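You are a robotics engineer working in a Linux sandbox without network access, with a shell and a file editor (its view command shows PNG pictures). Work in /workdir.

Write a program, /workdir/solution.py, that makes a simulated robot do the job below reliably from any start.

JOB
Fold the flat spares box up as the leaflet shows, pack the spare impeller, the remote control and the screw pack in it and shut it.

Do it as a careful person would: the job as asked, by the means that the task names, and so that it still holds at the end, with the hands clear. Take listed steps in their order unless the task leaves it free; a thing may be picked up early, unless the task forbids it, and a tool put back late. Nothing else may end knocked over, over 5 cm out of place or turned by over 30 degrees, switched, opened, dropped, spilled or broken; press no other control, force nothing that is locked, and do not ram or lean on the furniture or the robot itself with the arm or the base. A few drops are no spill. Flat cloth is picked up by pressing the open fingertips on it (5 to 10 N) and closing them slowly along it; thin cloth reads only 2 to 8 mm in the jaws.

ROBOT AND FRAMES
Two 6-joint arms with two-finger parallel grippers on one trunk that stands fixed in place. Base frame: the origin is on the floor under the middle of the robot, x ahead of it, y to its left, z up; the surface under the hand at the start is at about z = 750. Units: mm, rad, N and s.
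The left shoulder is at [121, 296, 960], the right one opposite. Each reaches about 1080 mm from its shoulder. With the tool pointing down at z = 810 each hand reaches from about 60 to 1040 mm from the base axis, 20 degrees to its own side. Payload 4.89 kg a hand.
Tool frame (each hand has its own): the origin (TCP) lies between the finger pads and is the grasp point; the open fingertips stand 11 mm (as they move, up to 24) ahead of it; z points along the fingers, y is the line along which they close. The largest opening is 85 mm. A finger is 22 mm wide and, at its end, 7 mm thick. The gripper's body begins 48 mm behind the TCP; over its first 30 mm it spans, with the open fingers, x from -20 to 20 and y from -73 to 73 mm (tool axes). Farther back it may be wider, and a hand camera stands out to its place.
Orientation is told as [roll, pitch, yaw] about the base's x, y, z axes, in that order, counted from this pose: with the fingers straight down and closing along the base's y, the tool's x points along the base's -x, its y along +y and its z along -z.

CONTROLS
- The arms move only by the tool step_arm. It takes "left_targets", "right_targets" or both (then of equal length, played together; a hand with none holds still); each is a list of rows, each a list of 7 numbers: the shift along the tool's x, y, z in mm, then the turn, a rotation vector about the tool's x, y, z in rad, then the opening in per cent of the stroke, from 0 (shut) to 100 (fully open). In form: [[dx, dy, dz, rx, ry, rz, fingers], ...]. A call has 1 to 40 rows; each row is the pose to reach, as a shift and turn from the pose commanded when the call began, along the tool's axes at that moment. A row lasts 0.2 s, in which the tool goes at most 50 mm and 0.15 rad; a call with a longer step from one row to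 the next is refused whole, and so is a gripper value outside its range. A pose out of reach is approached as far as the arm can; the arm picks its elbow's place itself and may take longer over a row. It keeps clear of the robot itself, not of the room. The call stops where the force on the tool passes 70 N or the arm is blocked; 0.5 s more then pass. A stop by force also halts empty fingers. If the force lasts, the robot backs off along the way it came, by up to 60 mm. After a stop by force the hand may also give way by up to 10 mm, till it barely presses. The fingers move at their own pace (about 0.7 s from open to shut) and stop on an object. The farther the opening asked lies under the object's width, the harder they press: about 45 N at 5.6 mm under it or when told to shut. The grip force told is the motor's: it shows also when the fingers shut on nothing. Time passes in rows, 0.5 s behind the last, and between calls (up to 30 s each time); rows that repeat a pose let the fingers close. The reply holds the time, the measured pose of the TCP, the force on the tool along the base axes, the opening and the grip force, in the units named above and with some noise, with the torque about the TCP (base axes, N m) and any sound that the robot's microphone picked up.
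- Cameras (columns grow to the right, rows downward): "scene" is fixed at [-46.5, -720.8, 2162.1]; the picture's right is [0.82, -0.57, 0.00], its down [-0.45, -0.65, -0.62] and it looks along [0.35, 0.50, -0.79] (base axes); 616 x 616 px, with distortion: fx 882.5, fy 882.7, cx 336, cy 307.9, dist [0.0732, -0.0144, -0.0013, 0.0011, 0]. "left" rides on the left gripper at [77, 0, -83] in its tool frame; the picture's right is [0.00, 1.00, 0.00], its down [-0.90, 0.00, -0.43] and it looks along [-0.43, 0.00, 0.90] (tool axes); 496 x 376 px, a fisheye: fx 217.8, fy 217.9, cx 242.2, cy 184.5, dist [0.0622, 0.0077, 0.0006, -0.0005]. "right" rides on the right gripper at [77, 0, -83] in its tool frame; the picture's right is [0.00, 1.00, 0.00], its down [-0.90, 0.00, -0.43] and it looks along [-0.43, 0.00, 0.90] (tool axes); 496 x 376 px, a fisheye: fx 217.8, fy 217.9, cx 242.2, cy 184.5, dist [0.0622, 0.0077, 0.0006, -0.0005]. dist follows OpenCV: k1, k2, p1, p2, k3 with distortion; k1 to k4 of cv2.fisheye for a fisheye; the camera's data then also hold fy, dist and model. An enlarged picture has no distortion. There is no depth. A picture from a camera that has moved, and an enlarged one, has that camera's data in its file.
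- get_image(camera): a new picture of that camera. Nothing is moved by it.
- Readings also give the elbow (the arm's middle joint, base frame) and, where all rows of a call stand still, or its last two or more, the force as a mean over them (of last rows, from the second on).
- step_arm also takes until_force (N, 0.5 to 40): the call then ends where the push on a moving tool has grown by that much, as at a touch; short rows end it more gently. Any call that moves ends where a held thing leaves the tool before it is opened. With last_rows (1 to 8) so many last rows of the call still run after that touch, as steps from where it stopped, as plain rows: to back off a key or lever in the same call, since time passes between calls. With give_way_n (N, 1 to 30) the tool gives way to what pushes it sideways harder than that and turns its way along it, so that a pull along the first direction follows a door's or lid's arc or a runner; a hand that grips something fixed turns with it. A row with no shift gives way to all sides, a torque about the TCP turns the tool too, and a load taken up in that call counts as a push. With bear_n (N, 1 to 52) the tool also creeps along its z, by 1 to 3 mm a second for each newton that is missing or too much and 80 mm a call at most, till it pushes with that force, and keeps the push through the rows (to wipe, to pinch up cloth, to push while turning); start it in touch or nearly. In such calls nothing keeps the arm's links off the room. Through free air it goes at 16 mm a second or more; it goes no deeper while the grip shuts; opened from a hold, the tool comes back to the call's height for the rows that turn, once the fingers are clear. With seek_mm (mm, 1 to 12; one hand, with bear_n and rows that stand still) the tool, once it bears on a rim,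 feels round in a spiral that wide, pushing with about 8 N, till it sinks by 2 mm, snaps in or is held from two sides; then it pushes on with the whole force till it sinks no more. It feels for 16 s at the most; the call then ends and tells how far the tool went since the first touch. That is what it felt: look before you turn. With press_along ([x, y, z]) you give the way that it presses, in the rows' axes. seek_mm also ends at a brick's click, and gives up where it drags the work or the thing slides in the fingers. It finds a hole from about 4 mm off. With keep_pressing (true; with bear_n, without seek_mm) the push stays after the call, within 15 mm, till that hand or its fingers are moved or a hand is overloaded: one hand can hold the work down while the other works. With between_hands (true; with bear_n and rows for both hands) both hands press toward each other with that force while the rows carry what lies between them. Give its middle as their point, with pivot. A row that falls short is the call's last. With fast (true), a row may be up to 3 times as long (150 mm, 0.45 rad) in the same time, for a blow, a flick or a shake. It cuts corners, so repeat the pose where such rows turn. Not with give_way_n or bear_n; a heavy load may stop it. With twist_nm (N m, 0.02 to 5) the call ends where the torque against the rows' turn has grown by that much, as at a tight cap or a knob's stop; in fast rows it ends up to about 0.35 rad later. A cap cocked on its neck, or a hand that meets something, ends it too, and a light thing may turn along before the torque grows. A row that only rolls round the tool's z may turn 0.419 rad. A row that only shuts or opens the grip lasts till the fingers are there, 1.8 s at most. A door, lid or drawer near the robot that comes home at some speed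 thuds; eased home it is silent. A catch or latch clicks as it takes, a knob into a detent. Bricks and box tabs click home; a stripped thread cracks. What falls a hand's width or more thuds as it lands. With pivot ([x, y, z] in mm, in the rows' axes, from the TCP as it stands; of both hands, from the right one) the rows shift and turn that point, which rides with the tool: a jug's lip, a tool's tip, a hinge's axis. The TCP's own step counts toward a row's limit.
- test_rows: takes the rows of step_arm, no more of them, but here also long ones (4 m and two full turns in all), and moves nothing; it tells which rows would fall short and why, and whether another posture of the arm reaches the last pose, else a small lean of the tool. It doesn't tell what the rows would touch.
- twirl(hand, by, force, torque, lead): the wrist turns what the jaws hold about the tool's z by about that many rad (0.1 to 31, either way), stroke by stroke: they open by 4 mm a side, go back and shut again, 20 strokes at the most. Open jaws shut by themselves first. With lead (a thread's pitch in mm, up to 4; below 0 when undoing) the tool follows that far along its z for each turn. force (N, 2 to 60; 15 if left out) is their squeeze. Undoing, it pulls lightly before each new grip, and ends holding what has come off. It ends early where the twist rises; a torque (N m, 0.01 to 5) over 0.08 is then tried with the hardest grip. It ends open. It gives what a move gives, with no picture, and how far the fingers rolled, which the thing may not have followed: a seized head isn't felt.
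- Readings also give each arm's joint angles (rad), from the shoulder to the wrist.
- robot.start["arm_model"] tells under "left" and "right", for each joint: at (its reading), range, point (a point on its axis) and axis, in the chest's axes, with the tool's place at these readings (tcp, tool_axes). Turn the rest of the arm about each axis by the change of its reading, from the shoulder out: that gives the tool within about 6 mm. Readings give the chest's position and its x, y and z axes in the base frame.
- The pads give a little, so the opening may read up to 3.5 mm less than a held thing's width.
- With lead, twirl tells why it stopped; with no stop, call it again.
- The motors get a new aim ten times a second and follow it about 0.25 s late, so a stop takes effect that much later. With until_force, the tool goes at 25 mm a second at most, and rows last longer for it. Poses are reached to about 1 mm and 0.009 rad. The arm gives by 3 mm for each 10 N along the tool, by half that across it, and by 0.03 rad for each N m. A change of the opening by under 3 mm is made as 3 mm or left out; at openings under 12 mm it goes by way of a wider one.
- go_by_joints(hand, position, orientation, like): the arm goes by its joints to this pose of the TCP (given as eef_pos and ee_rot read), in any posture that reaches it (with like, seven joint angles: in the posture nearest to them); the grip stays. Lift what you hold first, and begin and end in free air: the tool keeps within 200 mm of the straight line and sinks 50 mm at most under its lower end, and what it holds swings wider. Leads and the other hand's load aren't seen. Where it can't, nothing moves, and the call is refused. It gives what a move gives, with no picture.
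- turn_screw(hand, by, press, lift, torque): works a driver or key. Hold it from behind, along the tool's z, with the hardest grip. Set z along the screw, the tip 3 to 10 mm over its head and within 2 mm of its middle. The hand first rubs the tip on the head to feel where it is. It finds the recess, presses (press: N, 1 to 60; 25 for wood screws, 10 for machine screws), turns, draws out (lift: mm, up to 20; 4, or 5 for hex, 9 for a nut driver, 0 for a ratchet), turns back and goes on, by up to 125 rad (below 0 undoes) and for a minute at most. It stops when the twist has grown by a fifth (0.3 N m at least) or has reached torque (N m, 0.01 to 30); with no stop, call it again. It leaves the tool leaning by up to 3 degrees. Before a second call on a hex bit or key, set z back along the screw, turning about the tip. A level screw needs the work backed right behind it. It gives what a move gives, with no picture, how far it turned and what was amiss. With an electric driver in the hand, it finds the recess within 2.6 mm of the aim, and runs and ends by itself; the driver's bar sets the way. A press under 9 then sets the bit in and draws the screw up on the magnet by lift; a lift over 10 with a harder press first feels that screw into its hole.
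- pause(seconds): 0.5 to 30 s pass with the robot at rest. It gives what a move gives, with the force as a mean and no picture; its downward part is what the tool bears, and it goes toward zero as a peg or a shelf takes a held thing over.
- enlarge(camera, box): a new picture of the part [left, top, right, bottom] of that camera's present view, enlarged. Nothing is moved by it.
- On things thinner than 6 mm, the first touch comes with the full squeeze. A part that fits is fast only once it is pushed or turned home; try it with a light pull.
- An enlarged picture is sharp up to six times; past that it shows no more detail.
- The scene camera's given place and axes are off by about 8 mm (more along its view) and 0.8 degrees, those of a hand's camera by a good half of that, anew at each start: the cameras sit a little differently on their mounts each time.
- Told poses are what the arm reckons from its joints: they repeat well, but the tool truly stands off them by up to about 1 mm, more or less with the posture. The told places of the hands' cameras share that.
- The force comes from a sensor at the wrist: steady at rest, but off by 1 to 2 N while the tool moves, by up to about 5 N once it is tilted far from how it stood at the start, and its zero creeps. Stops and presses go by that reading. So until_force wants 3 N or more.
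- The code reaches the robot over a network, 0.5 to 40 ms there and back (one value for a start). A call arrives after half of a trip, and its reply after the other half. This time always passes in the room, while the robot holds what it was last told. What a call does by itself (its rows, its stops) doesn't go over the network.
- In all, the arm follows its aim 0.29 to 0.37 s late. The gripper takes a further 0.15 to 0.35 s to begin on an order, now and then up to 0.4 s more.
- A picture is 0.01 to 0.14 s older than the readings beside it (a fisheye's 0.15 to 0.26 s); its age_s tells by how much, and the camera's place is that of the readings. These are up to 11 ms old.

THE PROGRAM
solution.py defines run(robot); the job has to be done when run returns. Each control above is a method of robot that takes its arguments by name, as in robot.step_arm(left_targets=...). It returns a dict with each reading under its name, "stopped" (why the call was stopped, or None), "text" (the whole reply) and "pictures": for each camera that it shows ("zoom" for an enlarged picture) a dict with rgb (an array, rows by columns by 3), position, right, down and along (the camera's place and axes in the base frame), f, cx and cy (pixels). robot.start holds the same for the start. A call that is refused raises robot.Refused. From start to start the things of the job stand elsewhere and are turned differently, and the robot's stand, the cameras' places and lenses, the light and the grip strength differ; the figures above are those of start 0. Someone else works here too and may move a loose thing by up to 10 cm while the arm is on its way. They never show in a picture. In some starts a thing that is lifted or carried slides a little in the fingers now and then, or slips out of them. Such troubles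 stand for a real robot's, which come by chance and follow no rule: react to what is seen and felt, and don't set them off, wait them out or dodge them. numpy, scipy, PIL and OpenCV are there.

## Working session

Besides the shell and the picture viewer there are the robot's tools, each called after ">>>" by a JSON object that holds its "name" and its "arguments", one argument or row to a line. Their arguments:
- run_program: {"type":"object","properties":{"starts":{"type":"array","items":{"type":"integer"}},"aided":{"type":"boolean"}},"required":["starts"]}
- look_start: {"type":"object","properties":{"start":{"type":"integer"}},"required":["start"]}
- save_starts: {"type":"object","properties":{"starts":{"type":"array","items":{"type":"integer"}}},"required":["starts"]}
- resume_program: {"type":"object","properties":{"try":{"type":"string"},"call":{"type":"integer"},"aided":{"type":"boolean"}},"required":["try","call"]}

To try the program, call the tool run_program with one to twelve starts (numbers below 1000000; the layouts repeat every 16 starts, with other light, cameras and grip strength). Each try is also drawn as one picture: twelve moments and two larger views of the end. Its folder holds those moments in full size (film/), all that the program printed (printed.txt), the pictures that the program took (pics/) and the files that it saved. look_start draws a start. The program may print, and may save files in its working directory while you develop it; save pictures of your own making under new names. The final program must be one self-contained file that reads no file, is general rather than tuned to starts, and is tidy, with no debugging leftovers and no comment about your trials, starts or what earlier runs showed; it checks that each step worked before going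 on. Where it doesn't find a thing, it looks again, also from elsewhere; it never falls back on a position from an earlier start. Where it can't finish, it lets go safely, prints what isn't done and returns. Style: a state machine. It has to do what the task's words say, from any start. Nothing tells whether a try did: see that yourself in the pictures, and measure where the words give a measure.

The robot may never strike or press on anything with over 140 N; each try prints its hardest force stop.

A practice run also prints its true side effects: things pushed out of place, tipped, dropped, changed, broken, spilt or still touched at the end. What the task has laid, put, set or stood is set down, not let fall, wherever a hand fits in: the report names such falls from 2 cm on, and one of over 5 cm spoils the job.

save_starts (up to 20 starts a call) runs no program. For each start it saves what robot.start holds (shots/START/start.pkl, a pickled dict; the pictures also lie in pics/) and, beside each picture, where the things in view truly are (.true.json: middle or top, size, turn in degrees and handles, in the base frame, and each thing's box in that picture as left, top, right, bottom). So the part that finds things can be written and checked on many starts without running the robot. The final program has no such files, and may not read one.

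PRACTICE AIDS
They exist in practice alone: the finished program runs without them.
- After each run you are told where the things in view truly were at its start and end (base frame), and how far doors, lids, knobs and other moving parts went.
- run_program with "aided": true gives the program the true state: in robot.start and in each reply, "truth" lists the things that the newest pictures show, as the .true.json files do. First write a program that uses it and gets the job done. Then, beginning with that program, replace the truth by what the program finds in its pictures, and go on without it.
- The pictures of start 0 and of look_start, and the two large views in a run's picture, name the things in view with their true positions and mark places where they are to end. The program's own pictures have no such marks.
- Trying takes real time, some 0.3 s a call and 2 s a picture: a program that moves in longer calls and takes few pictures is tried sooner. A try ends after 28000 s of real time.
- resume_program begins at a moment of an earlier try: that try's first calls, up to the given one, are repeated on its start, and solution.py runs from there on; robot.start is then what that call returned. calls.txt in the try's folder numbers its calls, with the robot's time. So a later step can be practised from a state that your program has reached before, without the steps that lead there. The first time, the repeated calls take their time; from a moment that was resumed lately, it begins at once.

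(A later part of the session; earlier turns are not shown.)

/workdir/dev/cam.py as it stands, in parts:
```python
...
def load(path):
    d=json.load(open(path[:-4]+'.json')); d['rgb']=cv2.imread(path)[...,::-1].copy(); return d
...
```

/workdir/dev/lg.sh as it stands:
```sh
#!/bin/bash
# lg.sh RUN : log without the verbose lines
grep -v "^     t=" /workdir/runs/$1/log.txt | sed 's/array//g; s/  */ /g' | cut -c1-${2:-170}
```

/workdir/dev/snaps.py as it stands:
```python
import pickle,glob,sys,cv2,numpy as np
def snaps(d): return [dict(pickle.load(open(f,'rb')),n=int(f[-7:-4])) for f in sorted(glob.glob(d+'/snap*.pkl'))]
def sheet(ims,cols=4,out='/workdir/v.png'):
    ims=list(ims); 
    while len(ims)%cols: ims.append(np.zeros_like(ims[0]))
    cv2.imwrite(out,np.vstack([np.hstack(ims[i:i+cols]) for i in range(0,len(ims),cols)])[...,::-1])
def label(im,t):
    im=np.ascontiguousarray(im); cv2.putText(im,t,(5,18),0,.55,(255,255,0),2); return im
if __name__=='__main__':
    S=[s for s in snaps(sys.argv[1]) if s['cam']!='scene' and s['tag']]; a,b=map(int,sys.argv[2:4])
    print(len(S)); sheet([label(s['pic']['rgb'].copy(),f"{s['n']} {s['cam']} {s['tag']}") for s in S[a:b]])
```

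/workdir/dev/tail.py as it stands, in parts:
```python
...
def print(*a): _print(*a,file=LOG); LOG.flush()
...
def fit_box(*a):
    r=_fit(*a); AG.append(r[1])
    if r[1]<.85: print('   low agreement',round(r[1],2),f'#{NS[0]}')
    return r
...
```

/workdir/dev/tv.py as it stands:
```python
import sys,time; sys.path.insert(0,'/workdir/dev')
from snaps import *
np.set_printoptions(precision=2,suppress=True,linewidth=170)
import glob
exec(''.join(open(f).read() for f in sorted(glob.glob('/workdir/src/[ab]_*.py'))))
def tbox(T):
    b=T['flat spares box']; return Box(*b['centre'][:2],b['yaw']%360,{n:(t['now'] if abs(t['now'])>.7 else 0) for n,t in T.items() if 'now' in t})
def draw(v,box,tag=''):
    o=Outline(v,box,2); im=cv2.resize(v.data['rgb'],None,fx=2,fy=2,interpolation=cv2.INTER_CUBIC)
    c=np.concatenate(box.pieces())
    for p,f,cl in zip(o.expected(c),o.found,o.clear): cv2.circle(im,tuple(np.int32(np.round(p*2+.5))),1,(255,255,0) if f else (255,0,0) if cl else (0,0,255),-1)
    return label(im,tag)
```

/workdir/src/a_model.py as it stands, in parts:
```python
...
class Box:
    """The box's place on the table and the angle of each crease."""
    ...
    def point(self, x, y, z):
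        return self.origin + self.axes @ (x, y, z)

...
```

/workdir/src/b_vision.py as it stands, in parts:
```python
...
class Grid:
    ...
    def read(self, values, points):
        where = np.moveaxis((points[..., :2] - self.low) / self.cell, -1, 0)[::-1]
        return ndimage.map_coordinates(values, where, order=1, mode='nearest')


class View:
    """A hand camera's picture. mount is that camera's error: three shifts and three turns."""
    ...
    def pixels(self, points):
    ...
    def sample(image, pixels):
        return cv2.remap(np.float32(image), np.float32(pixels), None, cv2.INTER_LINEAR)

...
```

```bash
cd /workdir; cat > dev/pk.sh <<'E'
#!/bin/bash
# pk.sh RUN [N]: the packing part of a log, short
dev/lg.sh $1 150 | sed -n '/packing one/,$p' | grep -v "^ !\|^ inspect\|^ find_bo" | uniq | head -${2:-30}
E
chmod +x dev/pk.sh; echo "## 16"; dev/lg.sh 051_start16 120 | head -8; echo "## 17"; dev/pk.sh 051_start17 14; echo "## 24"; dev/lg.sh 051_start24 170| sed -n '/packing one/,/packing a sec/p';  sed -n '/packing one/,/packing a sec/p' runs/051_start24/log.txt | grep "   t=" | sed 's/  */ /g'; echo "## 27";  sed -n '/packing the third/,$p' runs/051_start27/log.txt | sed 's/  */ /g' | head -30 | cut -c1-150
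```

```text
## 16
== finding the flat box t=0 call=0
 survey #12 t=28 [592.7 72.5 124.7] err[-0.3 0.5 -0.3] ag0.87
== lining the flat box up t=28 call=29
 find_bo #14 t=32 [592.9 72.3 124.7] err[-0.1 0.3 -0.3] ag0.87
 low agreement 0.66 #16
 low agreement 0.64 #16
 low agreement 0.66 #16
 low agreement 0.66 #16
## 17
== packing one spare t=560 call=282
 spare #39 1.82 [825.5 287. 30. ] true[830.0, 287.0, 760.0] 32.0 tilt0
 spare #40 1.97 [826. 287.5 31.5] true[830.0, 287.0, 760.0] 32.0 tilt0
packing one spare: a finger has come down on something
== packing one spare t=589 call=304
 spare #44 1.82 [825.5 288. 31.5] true[830.0, 287.0, 760.0] 32.0 tilt0
 spare #45 1.97 [826. 287.5 31.5] true[830.0, 287.0, 760.0] 32.0 tilt0
 spare #45 1.98 [826. 288. 31.5] true[830.0, 287.0, 760.0] 32.0 tilt0
packing one spare: a finger has come down on something
== packing one spare t=615 call=325
 spare #49 1.79 [825.5 288. 31.5] true[830.0, 287.0, 760.0] 32.0 tilt0
 spare #50 1.99 [826.5 287.5 31.5] true[830.0, 287.0, 760.0] 32.0 tilt0
 spare #50 1.98 [826.5 287.5 31.5] true[830.0, 287.0, 760.0] 32.0 tilt0
packing one spare: a finger has come down on something
## 24
== packing one spare t=536 call=275
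 inspect #38 t=543 [ 623.1 -119.6 181. ] err[ 0.1 0.4 -0. ] ag1.00
 spare #39 1.97 [743.5 456.5 108.5] true[747.0, 454.0, 760.0] -11.0 tilt0
 spare #40 2.13 [743.5 457. 108.5] true[747.0, 454.0, 760.0] -11.0 tilt0
 spare #40 2.13 [743.5 457.5 108.5] true[747.0, 454.0, 760.0] -11.0 tilt0
 play: stopped in row 1 (left hand): the held thing left the tool; [('left', ([735.2, 442.3, 756. ]), ([153.5, 0. , 0. ]))] fetch
 ! stopped in row 1 (left hand): the held thing left the tool; the commanded pose is now the measured one
 play: stopped in row 22 (left hand): the held thing left the tool; [('left', ([ 645. , -109.3, 824. ]), ([91., 0., 0.]))] pack
 ! stopped in row 22 (left hand): the held thing left the tool; the commanded pose is now the measured one
packing one spare: stopped in row 22 (left hand): the held thing left the tool; the commanded pose is now the measured one
 find_bo #42 t=577 [ 622.6 -119.2 181. ] err[-0.4 0.8 0. ] ag0.98 bw=30/31
== packing one spare t=577 call=303
 inspect #43 t=583 [ 623.2 -119.5 181. ] err[ 0.2 0.5 -0. ] ag0.99
 spare #43 1.97 [ 660.7 -105. 40. ] true[658.0, -109.0, 763.0] -81.0 tilt0
== packing a second spare t=583 call=307
 t=538 l [ 0.3 -70.6 160.6] F[-1.3 0.5 -0.9] g0/24
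 t=539 r [ -0.2 329.7 269.3] F[ 0.5 -0.5 0.2] g0/23
 t=542 l [-45. -9.7 179.7] F[-1.3 0.3 0.5] g0/23
 t=547 l [-143.6 -407. 211.1] F[-0.6 0.6 0.1] g0/23
 t=550 l [-121.7 -559.7 66.3] F[-0.5 0.4 0.8] g85/0
 t=552 l [-121.8 -559.7 38.5] F[-1.1 1. 0.8] g85/0
 t=554 l [-122. -560.1 5.2] F[-0.7 0.3 0.9] g85/0
 t=556 l [-121.8 -559.7 7.6] F[-0.7 1.5 4. ] g70/24
 t=558 l [-121.7 -560. 7.6] F[-1. 0.9 1.4] g70/27
 t=560 l [-121.6 -559.9 35.4] F[-0.5 0.4 -0.6] g70/28
 t=566 l [-22.4 -10.3 73.4] F[-0.6 0.3 1.1] g77/2
 t=567 l [-22.6 -10.2 73. ] F[-0.7 0.3 0.9] g78/0
 t=568 l [-22.8 -10.1 102.9] F[-0.5 0.3 -0.3] g78/0
 t=569 l [-22.9 -10.1 160.4] F[-0.7 0.5 -0.1] g78/0
 t=572 l [ -2.9 -350. 270.4] F[-1. 0.9 0.4] g0/23
 t=574 r [ 7. 211. 270.7] F[ 0.5 -0.1 -0.1] g0/24
 t=575 l [ -3.2 -349.7 270.2] F[-1.3 1.4 0.7] g0/24
 t=580 r [ -0.4 328.4 269.9] F[ 0.7 -0.1 -0.3] g0/23
 t=582 l [-43.9 -9.8 179.3] F[-1.2 0.6 0.5] g0/24
## 27
== packing the third spare t=686 call=367
 t=688 r [ -0.8 329.8 269.3] F[-0.5 0.3 0.4] g0/17
 t=688 l [-45.1 -9.6 179.8] F[ 0.8 -0.3 0.3] g0/17
 inspect #54 t=690 [ 641.9 -122. 179.8] err[-0.1 0. -0.2] ag0.92
 spare #54 2.08 [ 684.4 -111.5 50. ] true[681.0, -108.0, 763.0] 171.0 tilt0
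 remote #54 1.75 [ 597.4 -148. 0. ] true[597.0, -148.0, 761.0] 179.0 tilt0
 t=693 l [-116. -414.3 210.4] F[-0.1 -0.7 -1. ] g0/17
 screw #55 1.65 [747.5 421. 0. ] true[748.0, 423.0, 760.0] 88.0 tilt0
 t=698 l [-103.5 -542.3 65.3] F[0.2 0. 0.1] g54/0
 screw #56 1.76 [747.5 422.5 0. ] true[748.0, 423.0, 760.0] 88.0 tilt0
 screw #56 1.80 [747.5 423. 0. ] true[748.0, 423.0, 760.0] 88.0 tilt0
 t=700 l [-103.7 -544.4 38.4] F[ 0.3 -0.1 0.3] g54/0
 t=702 l [-103. -545. 5.7] F[-0.4 0.1 0. ] g54/0
 t=703 l [-102.9 -545.1 6. ] F[ 0.2 -0.2 -0.1] g38/4
 t=704 l [-102.9 -545.1 6. ] F[ 0.1 -0.4 0.4] g38/4
 t=706 l [-102.9 -545.1 5.8] F[ 0.2 -0.2 -0.4] g38/12
 t=707 l [-102.9 -545.1 5.8] F[ 0. -0.4 -0.1] g38/11
 t=709 l [-102.9 -544.8 35.6] F[ 0.3 -0.3 -0.8] g38/12
 t=715 l [ 47.9 -34. 74.8] F[ 0.4 -0.3 -0.4] g38/12
 t=718 l [ 48.2 -33.8 25. ] F[ 0.3 -0.2 -0.3] g38/12
 t=720 l [ -0.2 -174.9 37.1] F[ 0.6 -0.2 -0.6] g38/12
 t=723 l [ -0.4 -174.8 7.4] F[ 0.6 -0.6 0.7] g38/12
 t=724 l [ -0.2 -174.6 7.4] F[0.2 0. 0.2] g45/0
packing the third spare: the screw pack has met something on its way down
 t=725 l [ 0.1 -175. 37.5] F[0.1 0. 0. ] g45/0
 t=726 l [ 0.4 -175.1 160.3] F[ 0.1 -0.1 -0.4] g45/0
 t=730 l [ 22.9 -351.7 269.4] F[0.6 0.3 0.4] g0/17
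 t=732 r [ 20.5 209. 270.1] F[-0.6 0.3 0.3] g0/17
 t=733 l [ 22.6 -351.8 269. ] F[-0. 0.2 0. ] g0/17
 low agreement 0.23 #58
```

```bash
cd /workdir && echo "## 047 remote"; sed -n '/packing a second/,/left the tool/p' runs/047_start10/log.txt | grep "   t=" | head -14| tail -6 | sed 's/  */ /g'; grep -A3 "row 3 (left" runs/047_start10/log.txt | grep " t=" | head -2;  for r in 051_start17 051_start25 051_start27 051_start30 048_start22; do echo "## $r"; sed -n '/packing one/,$p' runs/$r/log.txt | grep "   t=" | sed -n 6,12p | sed 's/  */ /g'; done; cat > dev/t10.py <<'E'
exec(open('/workdir/dev/tv.py').read())
ims=[]
for a in sys.argv[1:]:
    run,n=a.split(':'); s=pickle.load(open(f'/workdir/runs/{run}/snap{int(n):03d}.pkl','rb')); v=View(s['pic'],s['mount'])
    b,ag=fit_box([v],Box(*s['box'][0],s['box'][1])); m=np.zeros_like(s['pic']['rgb'])
    for k,col in (('green',(0,120,0)),('card',(140,110,60)),('white',(255,255,255)),('blue',(0,0,255)),('orange',(255,120,0))): m[getattr(v,k)]=col
    ims+=[cv2.resize(draw(v,b,f'{a} {ag:.2f}'),None,fx=.75,fy=.75,interpolation=cv2.INTER_AREA),cv2.resize(m,None,fx=1.5,fy=1.5,interpolation=0)]
sheet(ims,2)
E
python3 dev/t10.py 051_start16:15 051_start16:16
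```

```text
## 047 remote
 t=632 l [-196.6 -506.5 62.8] F[ 0.3 0.4 -0.1] g44/0
 t=633 l [-196.8 -506.7 160.2] F[0.3 1. 0.3] g44/0
 t=636 l [ 13.8 -351.3 269.3] F[0.2 0.6 0.5] g0/32
 t=638 r [ 10.5 209.5 269.5] F[ 0.3 0.8 -0.1] g0/28
 t=639 l [ 13.7 -351.6 269.5] F[0.1 0.5 0.4] g0/32
 t=644 r [ -0.4 330.5 270.3] F[ 0.4 0.3 -0.2] g0/29
     t=630 l [-197.1 -506.7   32.9] F[0.2 0.4 0.1] g34/0
     t=631 l [-197.2 -506.7   32.8] F[0.1 0.4 0.4] g44/0
## 051_start17
 t=578 l [-202.2 -392.6 38.3] F[-0.4 -0.8 0.8] g85/0
 t=580 l [-202.9 -394.2 23.4] F[-0.5 -0.5 0.3] g85/0
 t=581 l [-202.2 -394.2 53.4] F[-0.4 -1. 0.2] g85/0
 t=582 l [-202.4 -394.1 160. ] F[-0.6 -0.3 -0.1] g85/0
 t=584 l [ 8.9 -353.7 269.3] F[-0.4 -0.6 -0.1] g0/26
 t=586 r [ 11. 206.4 271. ] F[ 1. -0.1 0.4] g0/26
 t=587 l [ 8.9 -353.7 269.4] F[-0.8 -0.9 0.5] g0/26
## 051_start25
 t=559 l [-294.6 -483.2 37.9] F[-0.4 -0.3 0.3] g85/0
 t=561 l [-294.8 -483.1 6. ] F[-0.4 0.2 0.3] g85/0
 t=563 l [-294.7 -483. 6.2] F[-0.2 0.2 -0.3] g78/1
 t=563 l [-294.9 -482.6 7.4] F[-0.3 0.9 2.8] g70/4
 t=565 l [-294.8 -482.7 22. ] F[-0.4 -0.2 -0.2] g69/0
 t=566 l [-294.9 -482.7 21.8] F[-0.5 0.2 -0.2] g78/0
 t=567 l [-294.7 -482.7 51.2] F[-0.8 0.2 -0.1] g78/0
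## 051_start27
 t=622 l [-357.7 -498.5 39.6] F[ 0.5 -0.5 -0.4] g85/0
 t=624 l [-357.5 -498.7 4.7] F[ 0.1 -0.4 0.1] g85/0
 t=625 l [-357.6 -498.3 6.9] F[-0.5 -0.3 3. ] g72/8
 t=626 l [-357.5 -498.9 4.6] F[-0.2 -0.8 -0.7] g79/0
 t=628 l [-357.5 -498.7 5.2] F[-0.3 0.3 1.3] g70/18
 t=629 l [-357.5 -498.7 5.2] F[0.2 0.4 1.8] g70/17
 t=632 l [-357.5 -498.7 36.1] F[ 0. -0.7 -1.1] g70/17
## 051_start30
 t=573 l [-279. -494.1 38.2] F[0.7 0.7 0.6] g85/0
 t=575 l [-279. -494.8 5.4] F[0.5 0.9 0.1] g85/0
 t=577 l [-279.6 -494.6 8.1] F[-1.4 1.8 3.8] g69/37
 t=578 l [-278.7 -494.8 5.3] F[0.7 0.7 0.2] g78/0
 t=579 l [-278.3 -495. 14.9] F[ 1.2 1.3 -0.2] g69/0
 t=580 l [-278.4 -494.7 15.2] F[0.6 0.7 0.1] g79/0
 t=581 l [-277.9 -494.5 44.7] F[ 0. 1. -0.5] g79/0
## 048_start22
 t=584 l [-220.2 -407.2 38. ] F[-0.5 0.1 -0.4] g85/0
 t=586 l [-220.8 -407.4 6.4] F[-0.5 -0. -0.1] g85/0
 t=587 l [-220.8 -406.7 5.7] F[-0.2 -0.1 -0.1] g78/1
 t=588 l [-221. -406.7 7.3] F[-0.3 -0.2 2.3] g70/2
 t=590 l [-221. -406.9 6.5] F[-0.3 -0.5 0.6] g70/20
 t=591 l [-221. -406.9 6.5] F[-0.1 -0.6 0.1] g70/20
 t=594 l [-219.8 -407.7 35. ] F[-0.7 0.2 -1. ] g70/20
```

View /workdir/v.png

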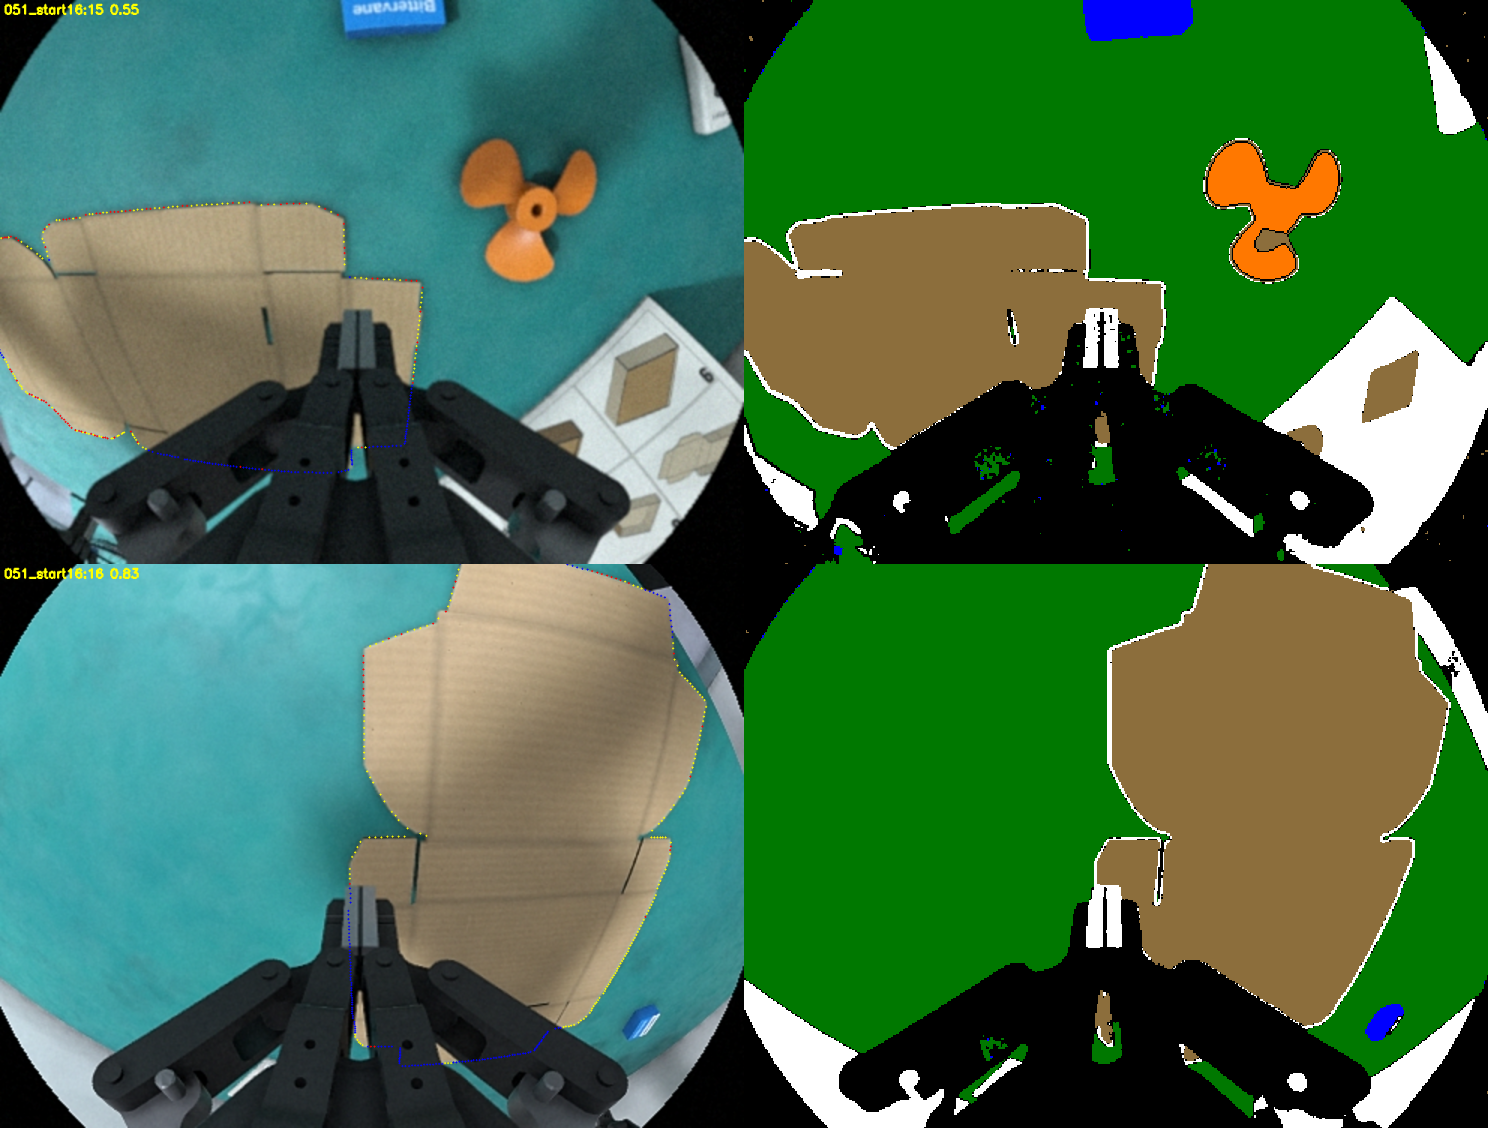

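>>> {"name": "save_starts", "arguments": {
  "starts": [100,101,102,103,104,105,106,107,108,109,110,111,112,113,114,115,116,117,118,119]
}}

```text
shots/100: start.pkl, pics/000_scene.true.json, pics/000_right.true.json, pics/000_left.true.json
shots/101: start.pkl, pics/000_scene.true.json, pics/000_right.true.json, pics/000_left.true.json
shots/102: start.pkl, pics/000_scene.true.json, pics/000_right.true.json, pics/000_left.true.json
shots/103: start.pkl, pics/000_scene.true.json, pics/000_right.true.json, pics/000_left.true.json
shots/104: start.pkl, pics/000_scene.true.json, pics/000_right.true.json, pics/000_left.true.json
shots/105: start.pkl, pics/000_scene.true.json, pics/000_right.true.json, pics/000_left.true.json
shots/106: start.pkl, pics/000_scene.true.json, pics/000_right.true.json, pics/000_left.true.json
shots/107: start.pkl, pics/000_scene.true.json, pics/000_right.true.json, pics/000_left.true.json
shots/108: start.pkl, pics/000_scene.true.json, pics/000_right.true.json, pics/000_left.true.json
shots/109: start.pkl, pics/000_scene.true.json, pics/000_right.true.json, pics/000_left.true.json
shots/110: start.pkl, pics/000_scene.true.json, pics/000_right.true.json, pics/000_left.true.json
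shots/111: start.pkl, pics/000_scene.true.json, pics/000_right.true.json, pics/000_left.true.json
shots/112: start.pkl, pics/000_scene.true.json, pics/000_right.true.json, pics/000_left.true.json
shots/113: start.pkl, pics/000_scene.true.json, pics/000_right.true.json, pics/000_left.true.json
shots/114: start.pkl, pics/000_scene.true.json, pics/000_right.true.json, pics/000_left.true.json
shots/115: start.pkl, pics/000_scene.true.json, pics/000_right.true.json, pics/000_left.true.json
shots/116: start.pkl, pics/000_scene.true.json, pics/000_right.true.json, pics/000_left.true.json
shots/117: start.pkl, pics/000_scene.true.json, pics/000_right.true.json, pics/000_left.true.json
shots/118: start.pkl, pics/000_scene.true.json, pics/000_right.true.json, pics/000_left.true.json
shots/119: start.pkl, pics/000_scene.true.json, pics/000_right.true.json, pics/000_left.true.json
```

>>> {"name": "save_starts", "arguments": {
  "starts": [120,121,122,123,124,125,126,127,128,129,130,131,132,133,134,135,136,137,138,139]
}}

```text
shots/120: start.pkl, pics/000_scene.true.json, pics/000_right.true.json, pics/000_left.true.json
shots/121: start.pkl, pics/000_scene.true.json, pics/000_right.true.json, pics/000_left.true.json
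shots/122: start.pkl, pics/000_scene.true.json, pics/000_right.true.json, pics/000_left.true.json
shots/123: start.pkl, pics/000_scene.true.json, pics/000_right.true.json, pics/000_left.true.json
shots/124: start.pkl, pics/000_scene.true.json, pics/000_right.true.json, pics/000_left.true.json
shots/125: start.pkl, pics/000_scene.true.json, pics/000_right.true.json, pics/000_left.true.json
shots/126: start.pkl, pics/000_scene.true.json, pics/000_right.true.json, pics/000_left.true.json
shots/127: start.pkl, pics/000_scene.true.json, pics/000_right.true.json, pics/000_left.true.json
shots/128: start.pkl, pics/000_scene.true.json, pics/000_right.true.json, pics/000_left.true.json
shots/129: start.pkl, pics/000_scene.true.json, pics/000_right.true.json, pics/000_left.true.json
shots/130: start.pkl, pics/000_scene.true.json, pics/000_right.true.json, pics/000_left.true.json
shots/131: start.pkl, pics/000_scene.true.json, pics/000_right.true.json, pics/000_left.true.json
shots/132: start.pkl, pics/000_scene.true.json, pics/000_right.true.json, pics/000_left.true.json
shots/133: start.pkl, pics/000_scene.true.json, pics/000_right.true.json, pics/000_left.true.json
shots/134: start.pkl, pics/000_scene.true.json, pics/000_right.true.json, pics/000_left.true.json
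shots/135: start.pkl, pics/000_scene.true.json, pics/000_right.true.json, pics/000_left.true.json
shots/136: start.pkl, pics/000_scene.true.json, pics/000_right.true.json, pics/000_left.true.json
shots/137: start.pkl, pics/000_scene.true.json, pics/000_right.true.json, pics/000_left.true.json
shots/138: start.pkl, pics/000_scene.true.json, pics/000_right.true.json, pics/000_left.true.json
shots/139: start.pkl, pics/000_scene.true.json, pics/000_right.true.json, pics/000_left.true.json
```

```bash
cd /workdir
python3 - <<'E'
import json
print([t for t in json.load(open('shots/1/pics/000_scene.true.json'))['things'] if t['name'] in ('spare impeller','leaflet')])
E
cat > dev/t11.py <<'E'
exec(open('/workdir/dev/tv.py').read())
import json,os
R=[]
for s in sorted(int(x) for x in os.listdir('shots')):
    d=pickle.load(open(f'shots/{s}/start.pkl','rb')); T={}
    for c in ('scene','left','right'):
        for t in json.load(open(f'shots/{s}/pics/000_{c}.true.json'))['things']: T[t['name']]=t
    t=T['flat spares box']; b=Box(*t['centre'][:2],t['yaw'])
    for c in ('left','right'):
        v=View(d['pictures'][c],np.zeros(6)); P=np.array([[b.point(x,y,3) for x in range(-80,81,8)] for y in range(-170,300,8)])
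        col=v.sample(v.rgb,v.pixels(P)).reshape(-1,3); col=col[col.max(1)>60]; col=col[(col[:,0]>.9*col[:,1])&(col[:,0]>1.05*col[:,2])]
        g=v.rgb[v.green&(v.rgb.max(2)>50)]; o=v.rgb[ndimage.binary_erosion(v.orange)]
        f=lambda a:np.median(a[:,[0,2]]/a[:,1:2],0) if len(a) else (np.nan,)*2
        pad=v.rgb[(np.ptp(v.rgb,axis=2)<.25*v.rgb.max(2))&(v.rgb.max(2)>130)]
        R.append([s,*f(col),np.median(col[:,1]) if len(col) else np.nan,*f(g),*f(o),*f(pad)])
R=np.array(R); print('card r/g b/g g | green r/g b/g | orange r/g b/g | white r/g b/g')
for q in (0,2,10,50,90,98,100): print(q,np.nanpercentile(R[:,1:],q,axis=0))
print(R[np.argsort(R[:,1]/R[:,2])[:4]]); 
N=R[:,1:].copy(); 
for k in (3,5,7): N[:,k:k+2]/=R[:,1:3]/np.nanmedian(R[:,1:3],0)
for q in (0,2,50,98,100): print('norm',q,np.nanpercentile(N[:,3:],q,axis=0))
E
python3 dev/t11.py
```

```text
[{'name': 'spare impeller', 'centre': [832.0, 288.0, 760.0], 'size': [102.0, 103.0, 20.0], 'yaw': 40.0, 'tilt': 0, 'foot_top_z': [750.0, 770.0], 'box': [380, 222, 439, 262]}]
card r/g b/g g | green r/g b/g | orange r/g b/g | white r/g b/g
0 [  1.02   0.65 104.62   0.35   0.85   1.61   0.32   0.91   0.81]
2 [  1.1    0.67 109.8    0.36   0.86   1.7    0.32   0.92   0.88]
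10 [  1.12   0.69 118.76   0.37   0.9    1.74   0.35   0.94   0.91]
50 [  1.17   0.73 136.03   0.4    0.95   1.81   0.38   0.98   0.96]
90 [  1.21   0.77 157.99   0.43   0.99   1.88   0.41   1.02   1.01]
98 [  1.24   0.79 168.65   0.44   1.02   1.95   0.43   1.04   1.04]
100 [  1.32   0.8  172.72   0.49   1.03   2.01   0.45   1.11   1.07]
[[130.     1.02   0.79 151.82   0.36   1.02   1.61   0.42   1.01   0.81]
 [136.     1.11   0.79 121.57   0.38   1.03   1.74   0.41   0.92   1.05]
 [104.     1.11   0.79 135.74   0.38   1.01   1.71   0.44   0.92   1.03]
 [121.     1.1    0.77 128.44   0.37   1.     1.75   0.37   0.92   1.02]]
norm 0 [0.36 0.91 1.7  0.33 0.97 0.75]
norm 2 [0.37 0.93 1.77 0.34 0.97 0.94]
norm 50 [0.4  0.95 1.82 0.38 0.98 0.96]
norm 98 [0.43 0.96 1.86 0.43 1.   1.01]
norm 100 [0.44 0.96 1.89 0.43 1.16 1.05]
```

```bash
cd /workdir && wc -l src/*.py dev/*.py && cat src/a_model.py
```

```text
   187 src/a_model.py
   257 src/b_vision.py
   248 src/c_robot.py
   563 src/d_job.py
   185 src/e_pack.py
    12 dev/build.py
    22 dev/cam.py
    84 dev/dry.py
    15 dev/e1.py
    31 dev/e2.py
    29 dev/e3.py
    35 dev/e4.py
    18 dev/e5.py
     7 dev/ed.py
    18 dev/geo.py
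    17 dev/h1.py
     9 dev/h2.py
    22 dev/k1.py
    34 dev/kin.py
     6 dev/last3.py
   166 dev/lib.py
    78 dev/lib0.py
     0 dev/m0.py
     4 dev/m1.py
    15 dev/m10.py
    58 dev/m11.py
    21 dev/m2.py
     9 dev/m3.py
     5 dev/m4.py
     4 dev/m5.py
     5 dev/m6.py
    18 dev/m7.py
     6 dev/m8.py
     4 dev/m9.py
    14 dev/mk.py
    11 dev/mont.py
   165 dev/ops.py
    11 dev/r1.py
    19 dev/r2.py
    17 dev/r3.py
    11 dev/snaps.py
    40 dev/steps.py
    16 dev/t1.py
     8 dev/t10.py
    21 dev/t11.py
    21 dev/t2.py
    19 dev/t3.py
    11 dev/t4.py
    19 dev/t5.py
    14 dev/t6.py
    48 dev/t7.py
     9 dev/t8.py
    10 dev/t9.py
    76 dev/tail.py
    12 dev/tv.py
     9 dev/zz.py
  2773 total
"""Fold the flat spares box, pack the three spares in it and shut it.

The job is a state machine (class Job) that follows the leaflet. The hand cameras match a
hinged model of the card to its outline on the green table; that gives the box's place and
the angle of each fold, so that every state can check its work. One hand holds the card
down while the other creases it, well past the right angle because card springs back.

Units are mm, N, s and degrees. The box frame has its origin on the table under the middle
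of the floor, y toward the lid and z up.
"""
import math
from collections import Counter
from contextlib import suppress
from functools import partial
from itertools import product
from typing import NamedTuple

import cv2
import numpy as np
from scipy import ndimage
from scipy.optimize import least_squares
from scipy.spatial.transform import Rotation

TABLE_Z = 750.0
UP = np.array([0.0, 0.0, 1.0])


class Trouble(Exception):
    """A step has not worked."""


class Slip(Trouble):
    """What the fingers held has left them."""


def sind(angle):
    return np.sin(np.radians(angle))


def cosd(angle):
    return np.cos(np.radians(angle))


def polar(angle):
    return np.array([cosd(angle), sind(angle)])


def spin(angle):
    """Matrix of a turn about the vertical."""
    c, s = polar(angle)
    return np.array([[c, -s, 0], [s, c, 0], [0, 0, 1]])


def tween(keys, steps):
    """So many even steps from each key to the next."""
    keys = np.array(keys, float)
    return [a + (b - a) * i / steps for a, b in zip(keys, keys[1:]) for i in range(1, steps + 1)]


# ---------------------------------------------------------------- the box

CARD = 3.0                      # thickness
HALF_X, HALF_Y = 101.5, 81.5    # floor, from its middle to the creases
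WALL, WALL_TOP, INNER = 53.2, 6.6, 51.4
LID, FLAP, WING = 153.1, 44.2, 45.0
LID_X, EAR_Y = 97.0, 78.3
FLAP_Y = HALF_Y + WALL + LID
BLANK_MIDDLE = 68.0             # y of the middle of the flat blank
FAR, NEAR = -1, 1               # signs of x once the blank is lined up
SIDE_NAME = {FAR: 'left', NEAR: 'right'}


def strip(y0, half0, y1, half1):
    return [(-half0, y0), (half0, y0), (half1, y1), (-half1, y1)]


def panel_table():
    """Per panel: its parent, a point of its crease, the way it points when flat, its outline."""
    panels = {
        'floor': (None, (0, 0), (0, 1), strip(-81.5, 101.5, 81.5, 101.5)),
        'front wall': ('floor', (0, -81.5), (0, -1), strip(-81.5, 102.7, -134.7, 102.7)),
        'wall top': ('front wall', (0, -134.7), (0, -1), strip(-134.7, 102.7, -141.3, 102.7)),
        'inner wall': ('wall top', (0, -141.3), (0, -1), strip(-141.3, 98.5, -194, 95.7)),
        'back wall': ('floor', (0, 81.5), (0, 1), strip(81.5, 101.5, 134.7, 101.5)),
        'lid': ('back wall', (0, 134.7), (0, 1), strip(134.7, 97, 287.8, 97)),
        'lid flap': ('lid', (0, 287.8), (0, 1), strip(287.8, 92, 332, 80.5)),
    }
    side = np.array([(101.5, -78.3), (154.7, -78.3), (154.7, 78.3), (101.5, 78.3)])
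    ear = np.array([(104.5, 78.3), (152.7, 78.3), (152.7, 118), (142.5, 138), (104.5, 138)])
    wing = np.array([(97, 140.5), (107.5, 143), (115.5, 149), (125.5, 161.5), (134, 175),
                     (142, 190), (142, 263), (97, 281)])
    for sx, name in SIDE_NAME.items():
        panels[f'{name} side'] = ('floor', (sx * HALF_X, 0), (sx, 0), side * (sx, 1))
        panels[f'{name} lid wing'] = ('lid', (sx * LID_X, 0), (sx, 0), wing * (sx, 1))
        for sy, end in ((-1, 'front'), (1, 'back')):
            panels[f'{name} {end} ear'] = (f'{name} side', (0, sy * EAR_Y), (0, sy), ear * (sx, sy))
    return panels


PANELS = panel_table()


class Box:
    """The box's place on the table and the angle of each crease."""

    def __init__(self, x, y, yaw, angles=()):
        self.place = np.array([x, y, yaw], float)
        self.angles = {**dict.fromkeys(PANELS, 0.0), **dict(angles)}
        self.origin, self.yaw, self.axes = np.array([x, y, TABLE_Z]), yaw, spin(yaw)

    def bent(self, angles):
        return Box(*self.place, {**self.angles, **angles})

    def moved(self, place):
        return Box(*place, self.angles)

    def point(self, x, y, z):
        return self.origin + self.axes @ (x, y, z)

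    def way(self, x, y, z):
        return self.axes @ (x, y, z)

    def local(self, point):
        return (point - self.origin) @ self.axes

    def contains(self, point):
        x, y, _ = self.local(np.append(point, TABLE_Z))
        return abs(x) < HALF_X and abs(y) < HALF_Y

    def footprint(self):
        """The floor's outline, with the room that a hand needs beside a wall."""
        return np.array([self.point(x, y, 0)[:2] for x, y in strip(-HALF_Y - 15, HALF_X + 15, HALF_Y + 15, HALF_X + 15)])

    def stance(self, heading, lean_x=0.0, lean_y=0.0):
        """A hand's stance (see attitude), given for the lined-up box and turned along with it."""
        return np.array([heading + self.yaw - 180, *self.way(lean_x, lean_y, 0)[:2]])

    def pieces(self):
        """Per panel, the corners of both its faces in the base frame."""
        frames, pieces = {None: (self.axes, self.origin)}, []
        for name, (parent, crease, way, outline) in PANELS.items():
            axes, origin = frames[parent]
            if self.angles[name]:
                axis = np.array([way[1], -way[0], 0]) * math.radians(self.angles[name])
                turn, pivot = Rotation.from_rotvec(axis).as_matrix(), np.array([*crease, CARD / 2])
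                axes, origin = axes @ turn, origin + axes @ (pivot - turn @ pivot)
            frames[name] = axes, origin
            pieces.append(np.array([(x, y, z) for z in (0, CARD) for x, y in outline]) @ axes.T + origin)
        return pieces


# ---------------------------------------------------------------- the spares

class Spare(NamedTuple):
    """A thing to pack. Its place is x, y and its turn."""
    name: str
    colours: dict       # how much each colour speaks for it
    pieces: list        # corners of its convex pieces
    symmetry: int       # the turn after which it looks the same
    grips: tuple        # each the fingertips' middle (x, y), the turn of their closing line and the width
    spot: tuple         # its usual place in the box

    def placed(self, place):
        return [piece @ spin(place[2]).T + (*place[:2], TABLE_Z) for piece in self.pieces]

    def footprint(self, place):
        return [cv2.convexHull(np.float32(piece[:, :2]))[:, 0] for piece in self.placed(place)]


def block(x, y, z):
    return np.array(list(product((-x / 2, x / 2), (-y / 2, y / 2), (0, z))))


HUB = np.array([(*15 * polar(angle), z) for angle in range(0, 360, 30) for z in (0, 20)])
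BLADE = np.array([(10, 7.5, 15), (30.5, 29.5, 17.5), (40, 32, 15), (50.5, 21.5, 11), (54.5, 6.5, 8),
                  (51.5, -7.5, 5), (48, -13, 3.5), (37.5, -18, 1.5), (10.5, -8.5, 2.5)])
SPARES = (
    # The impeller is taken by the tip of one blade and the nook between the other two.
    Spare('spare impeller', {'orange': 1.4}, [HUB] + [BLADE @ spin(angle).T for angle in (0, 120, 240)],
          120, ((16.5, 3.5, 15, 71),), (-38, -10)),
    Spare('remote control', {'white': 1, 'blue': -1}, [block(36, 80, 17)],
          180, ((0, 0, 0, 36), (0, 24, 0, 36), (0, -24, 0, 36)), (46, 28)),
    Spare('screw pack', {'blue': 1.25, 'white': 0.3}, [block(38, 55, 20)],
          180, ((0, 0, 0, 38), (0, 0, 90, 55)), (50, -28)),
)
```

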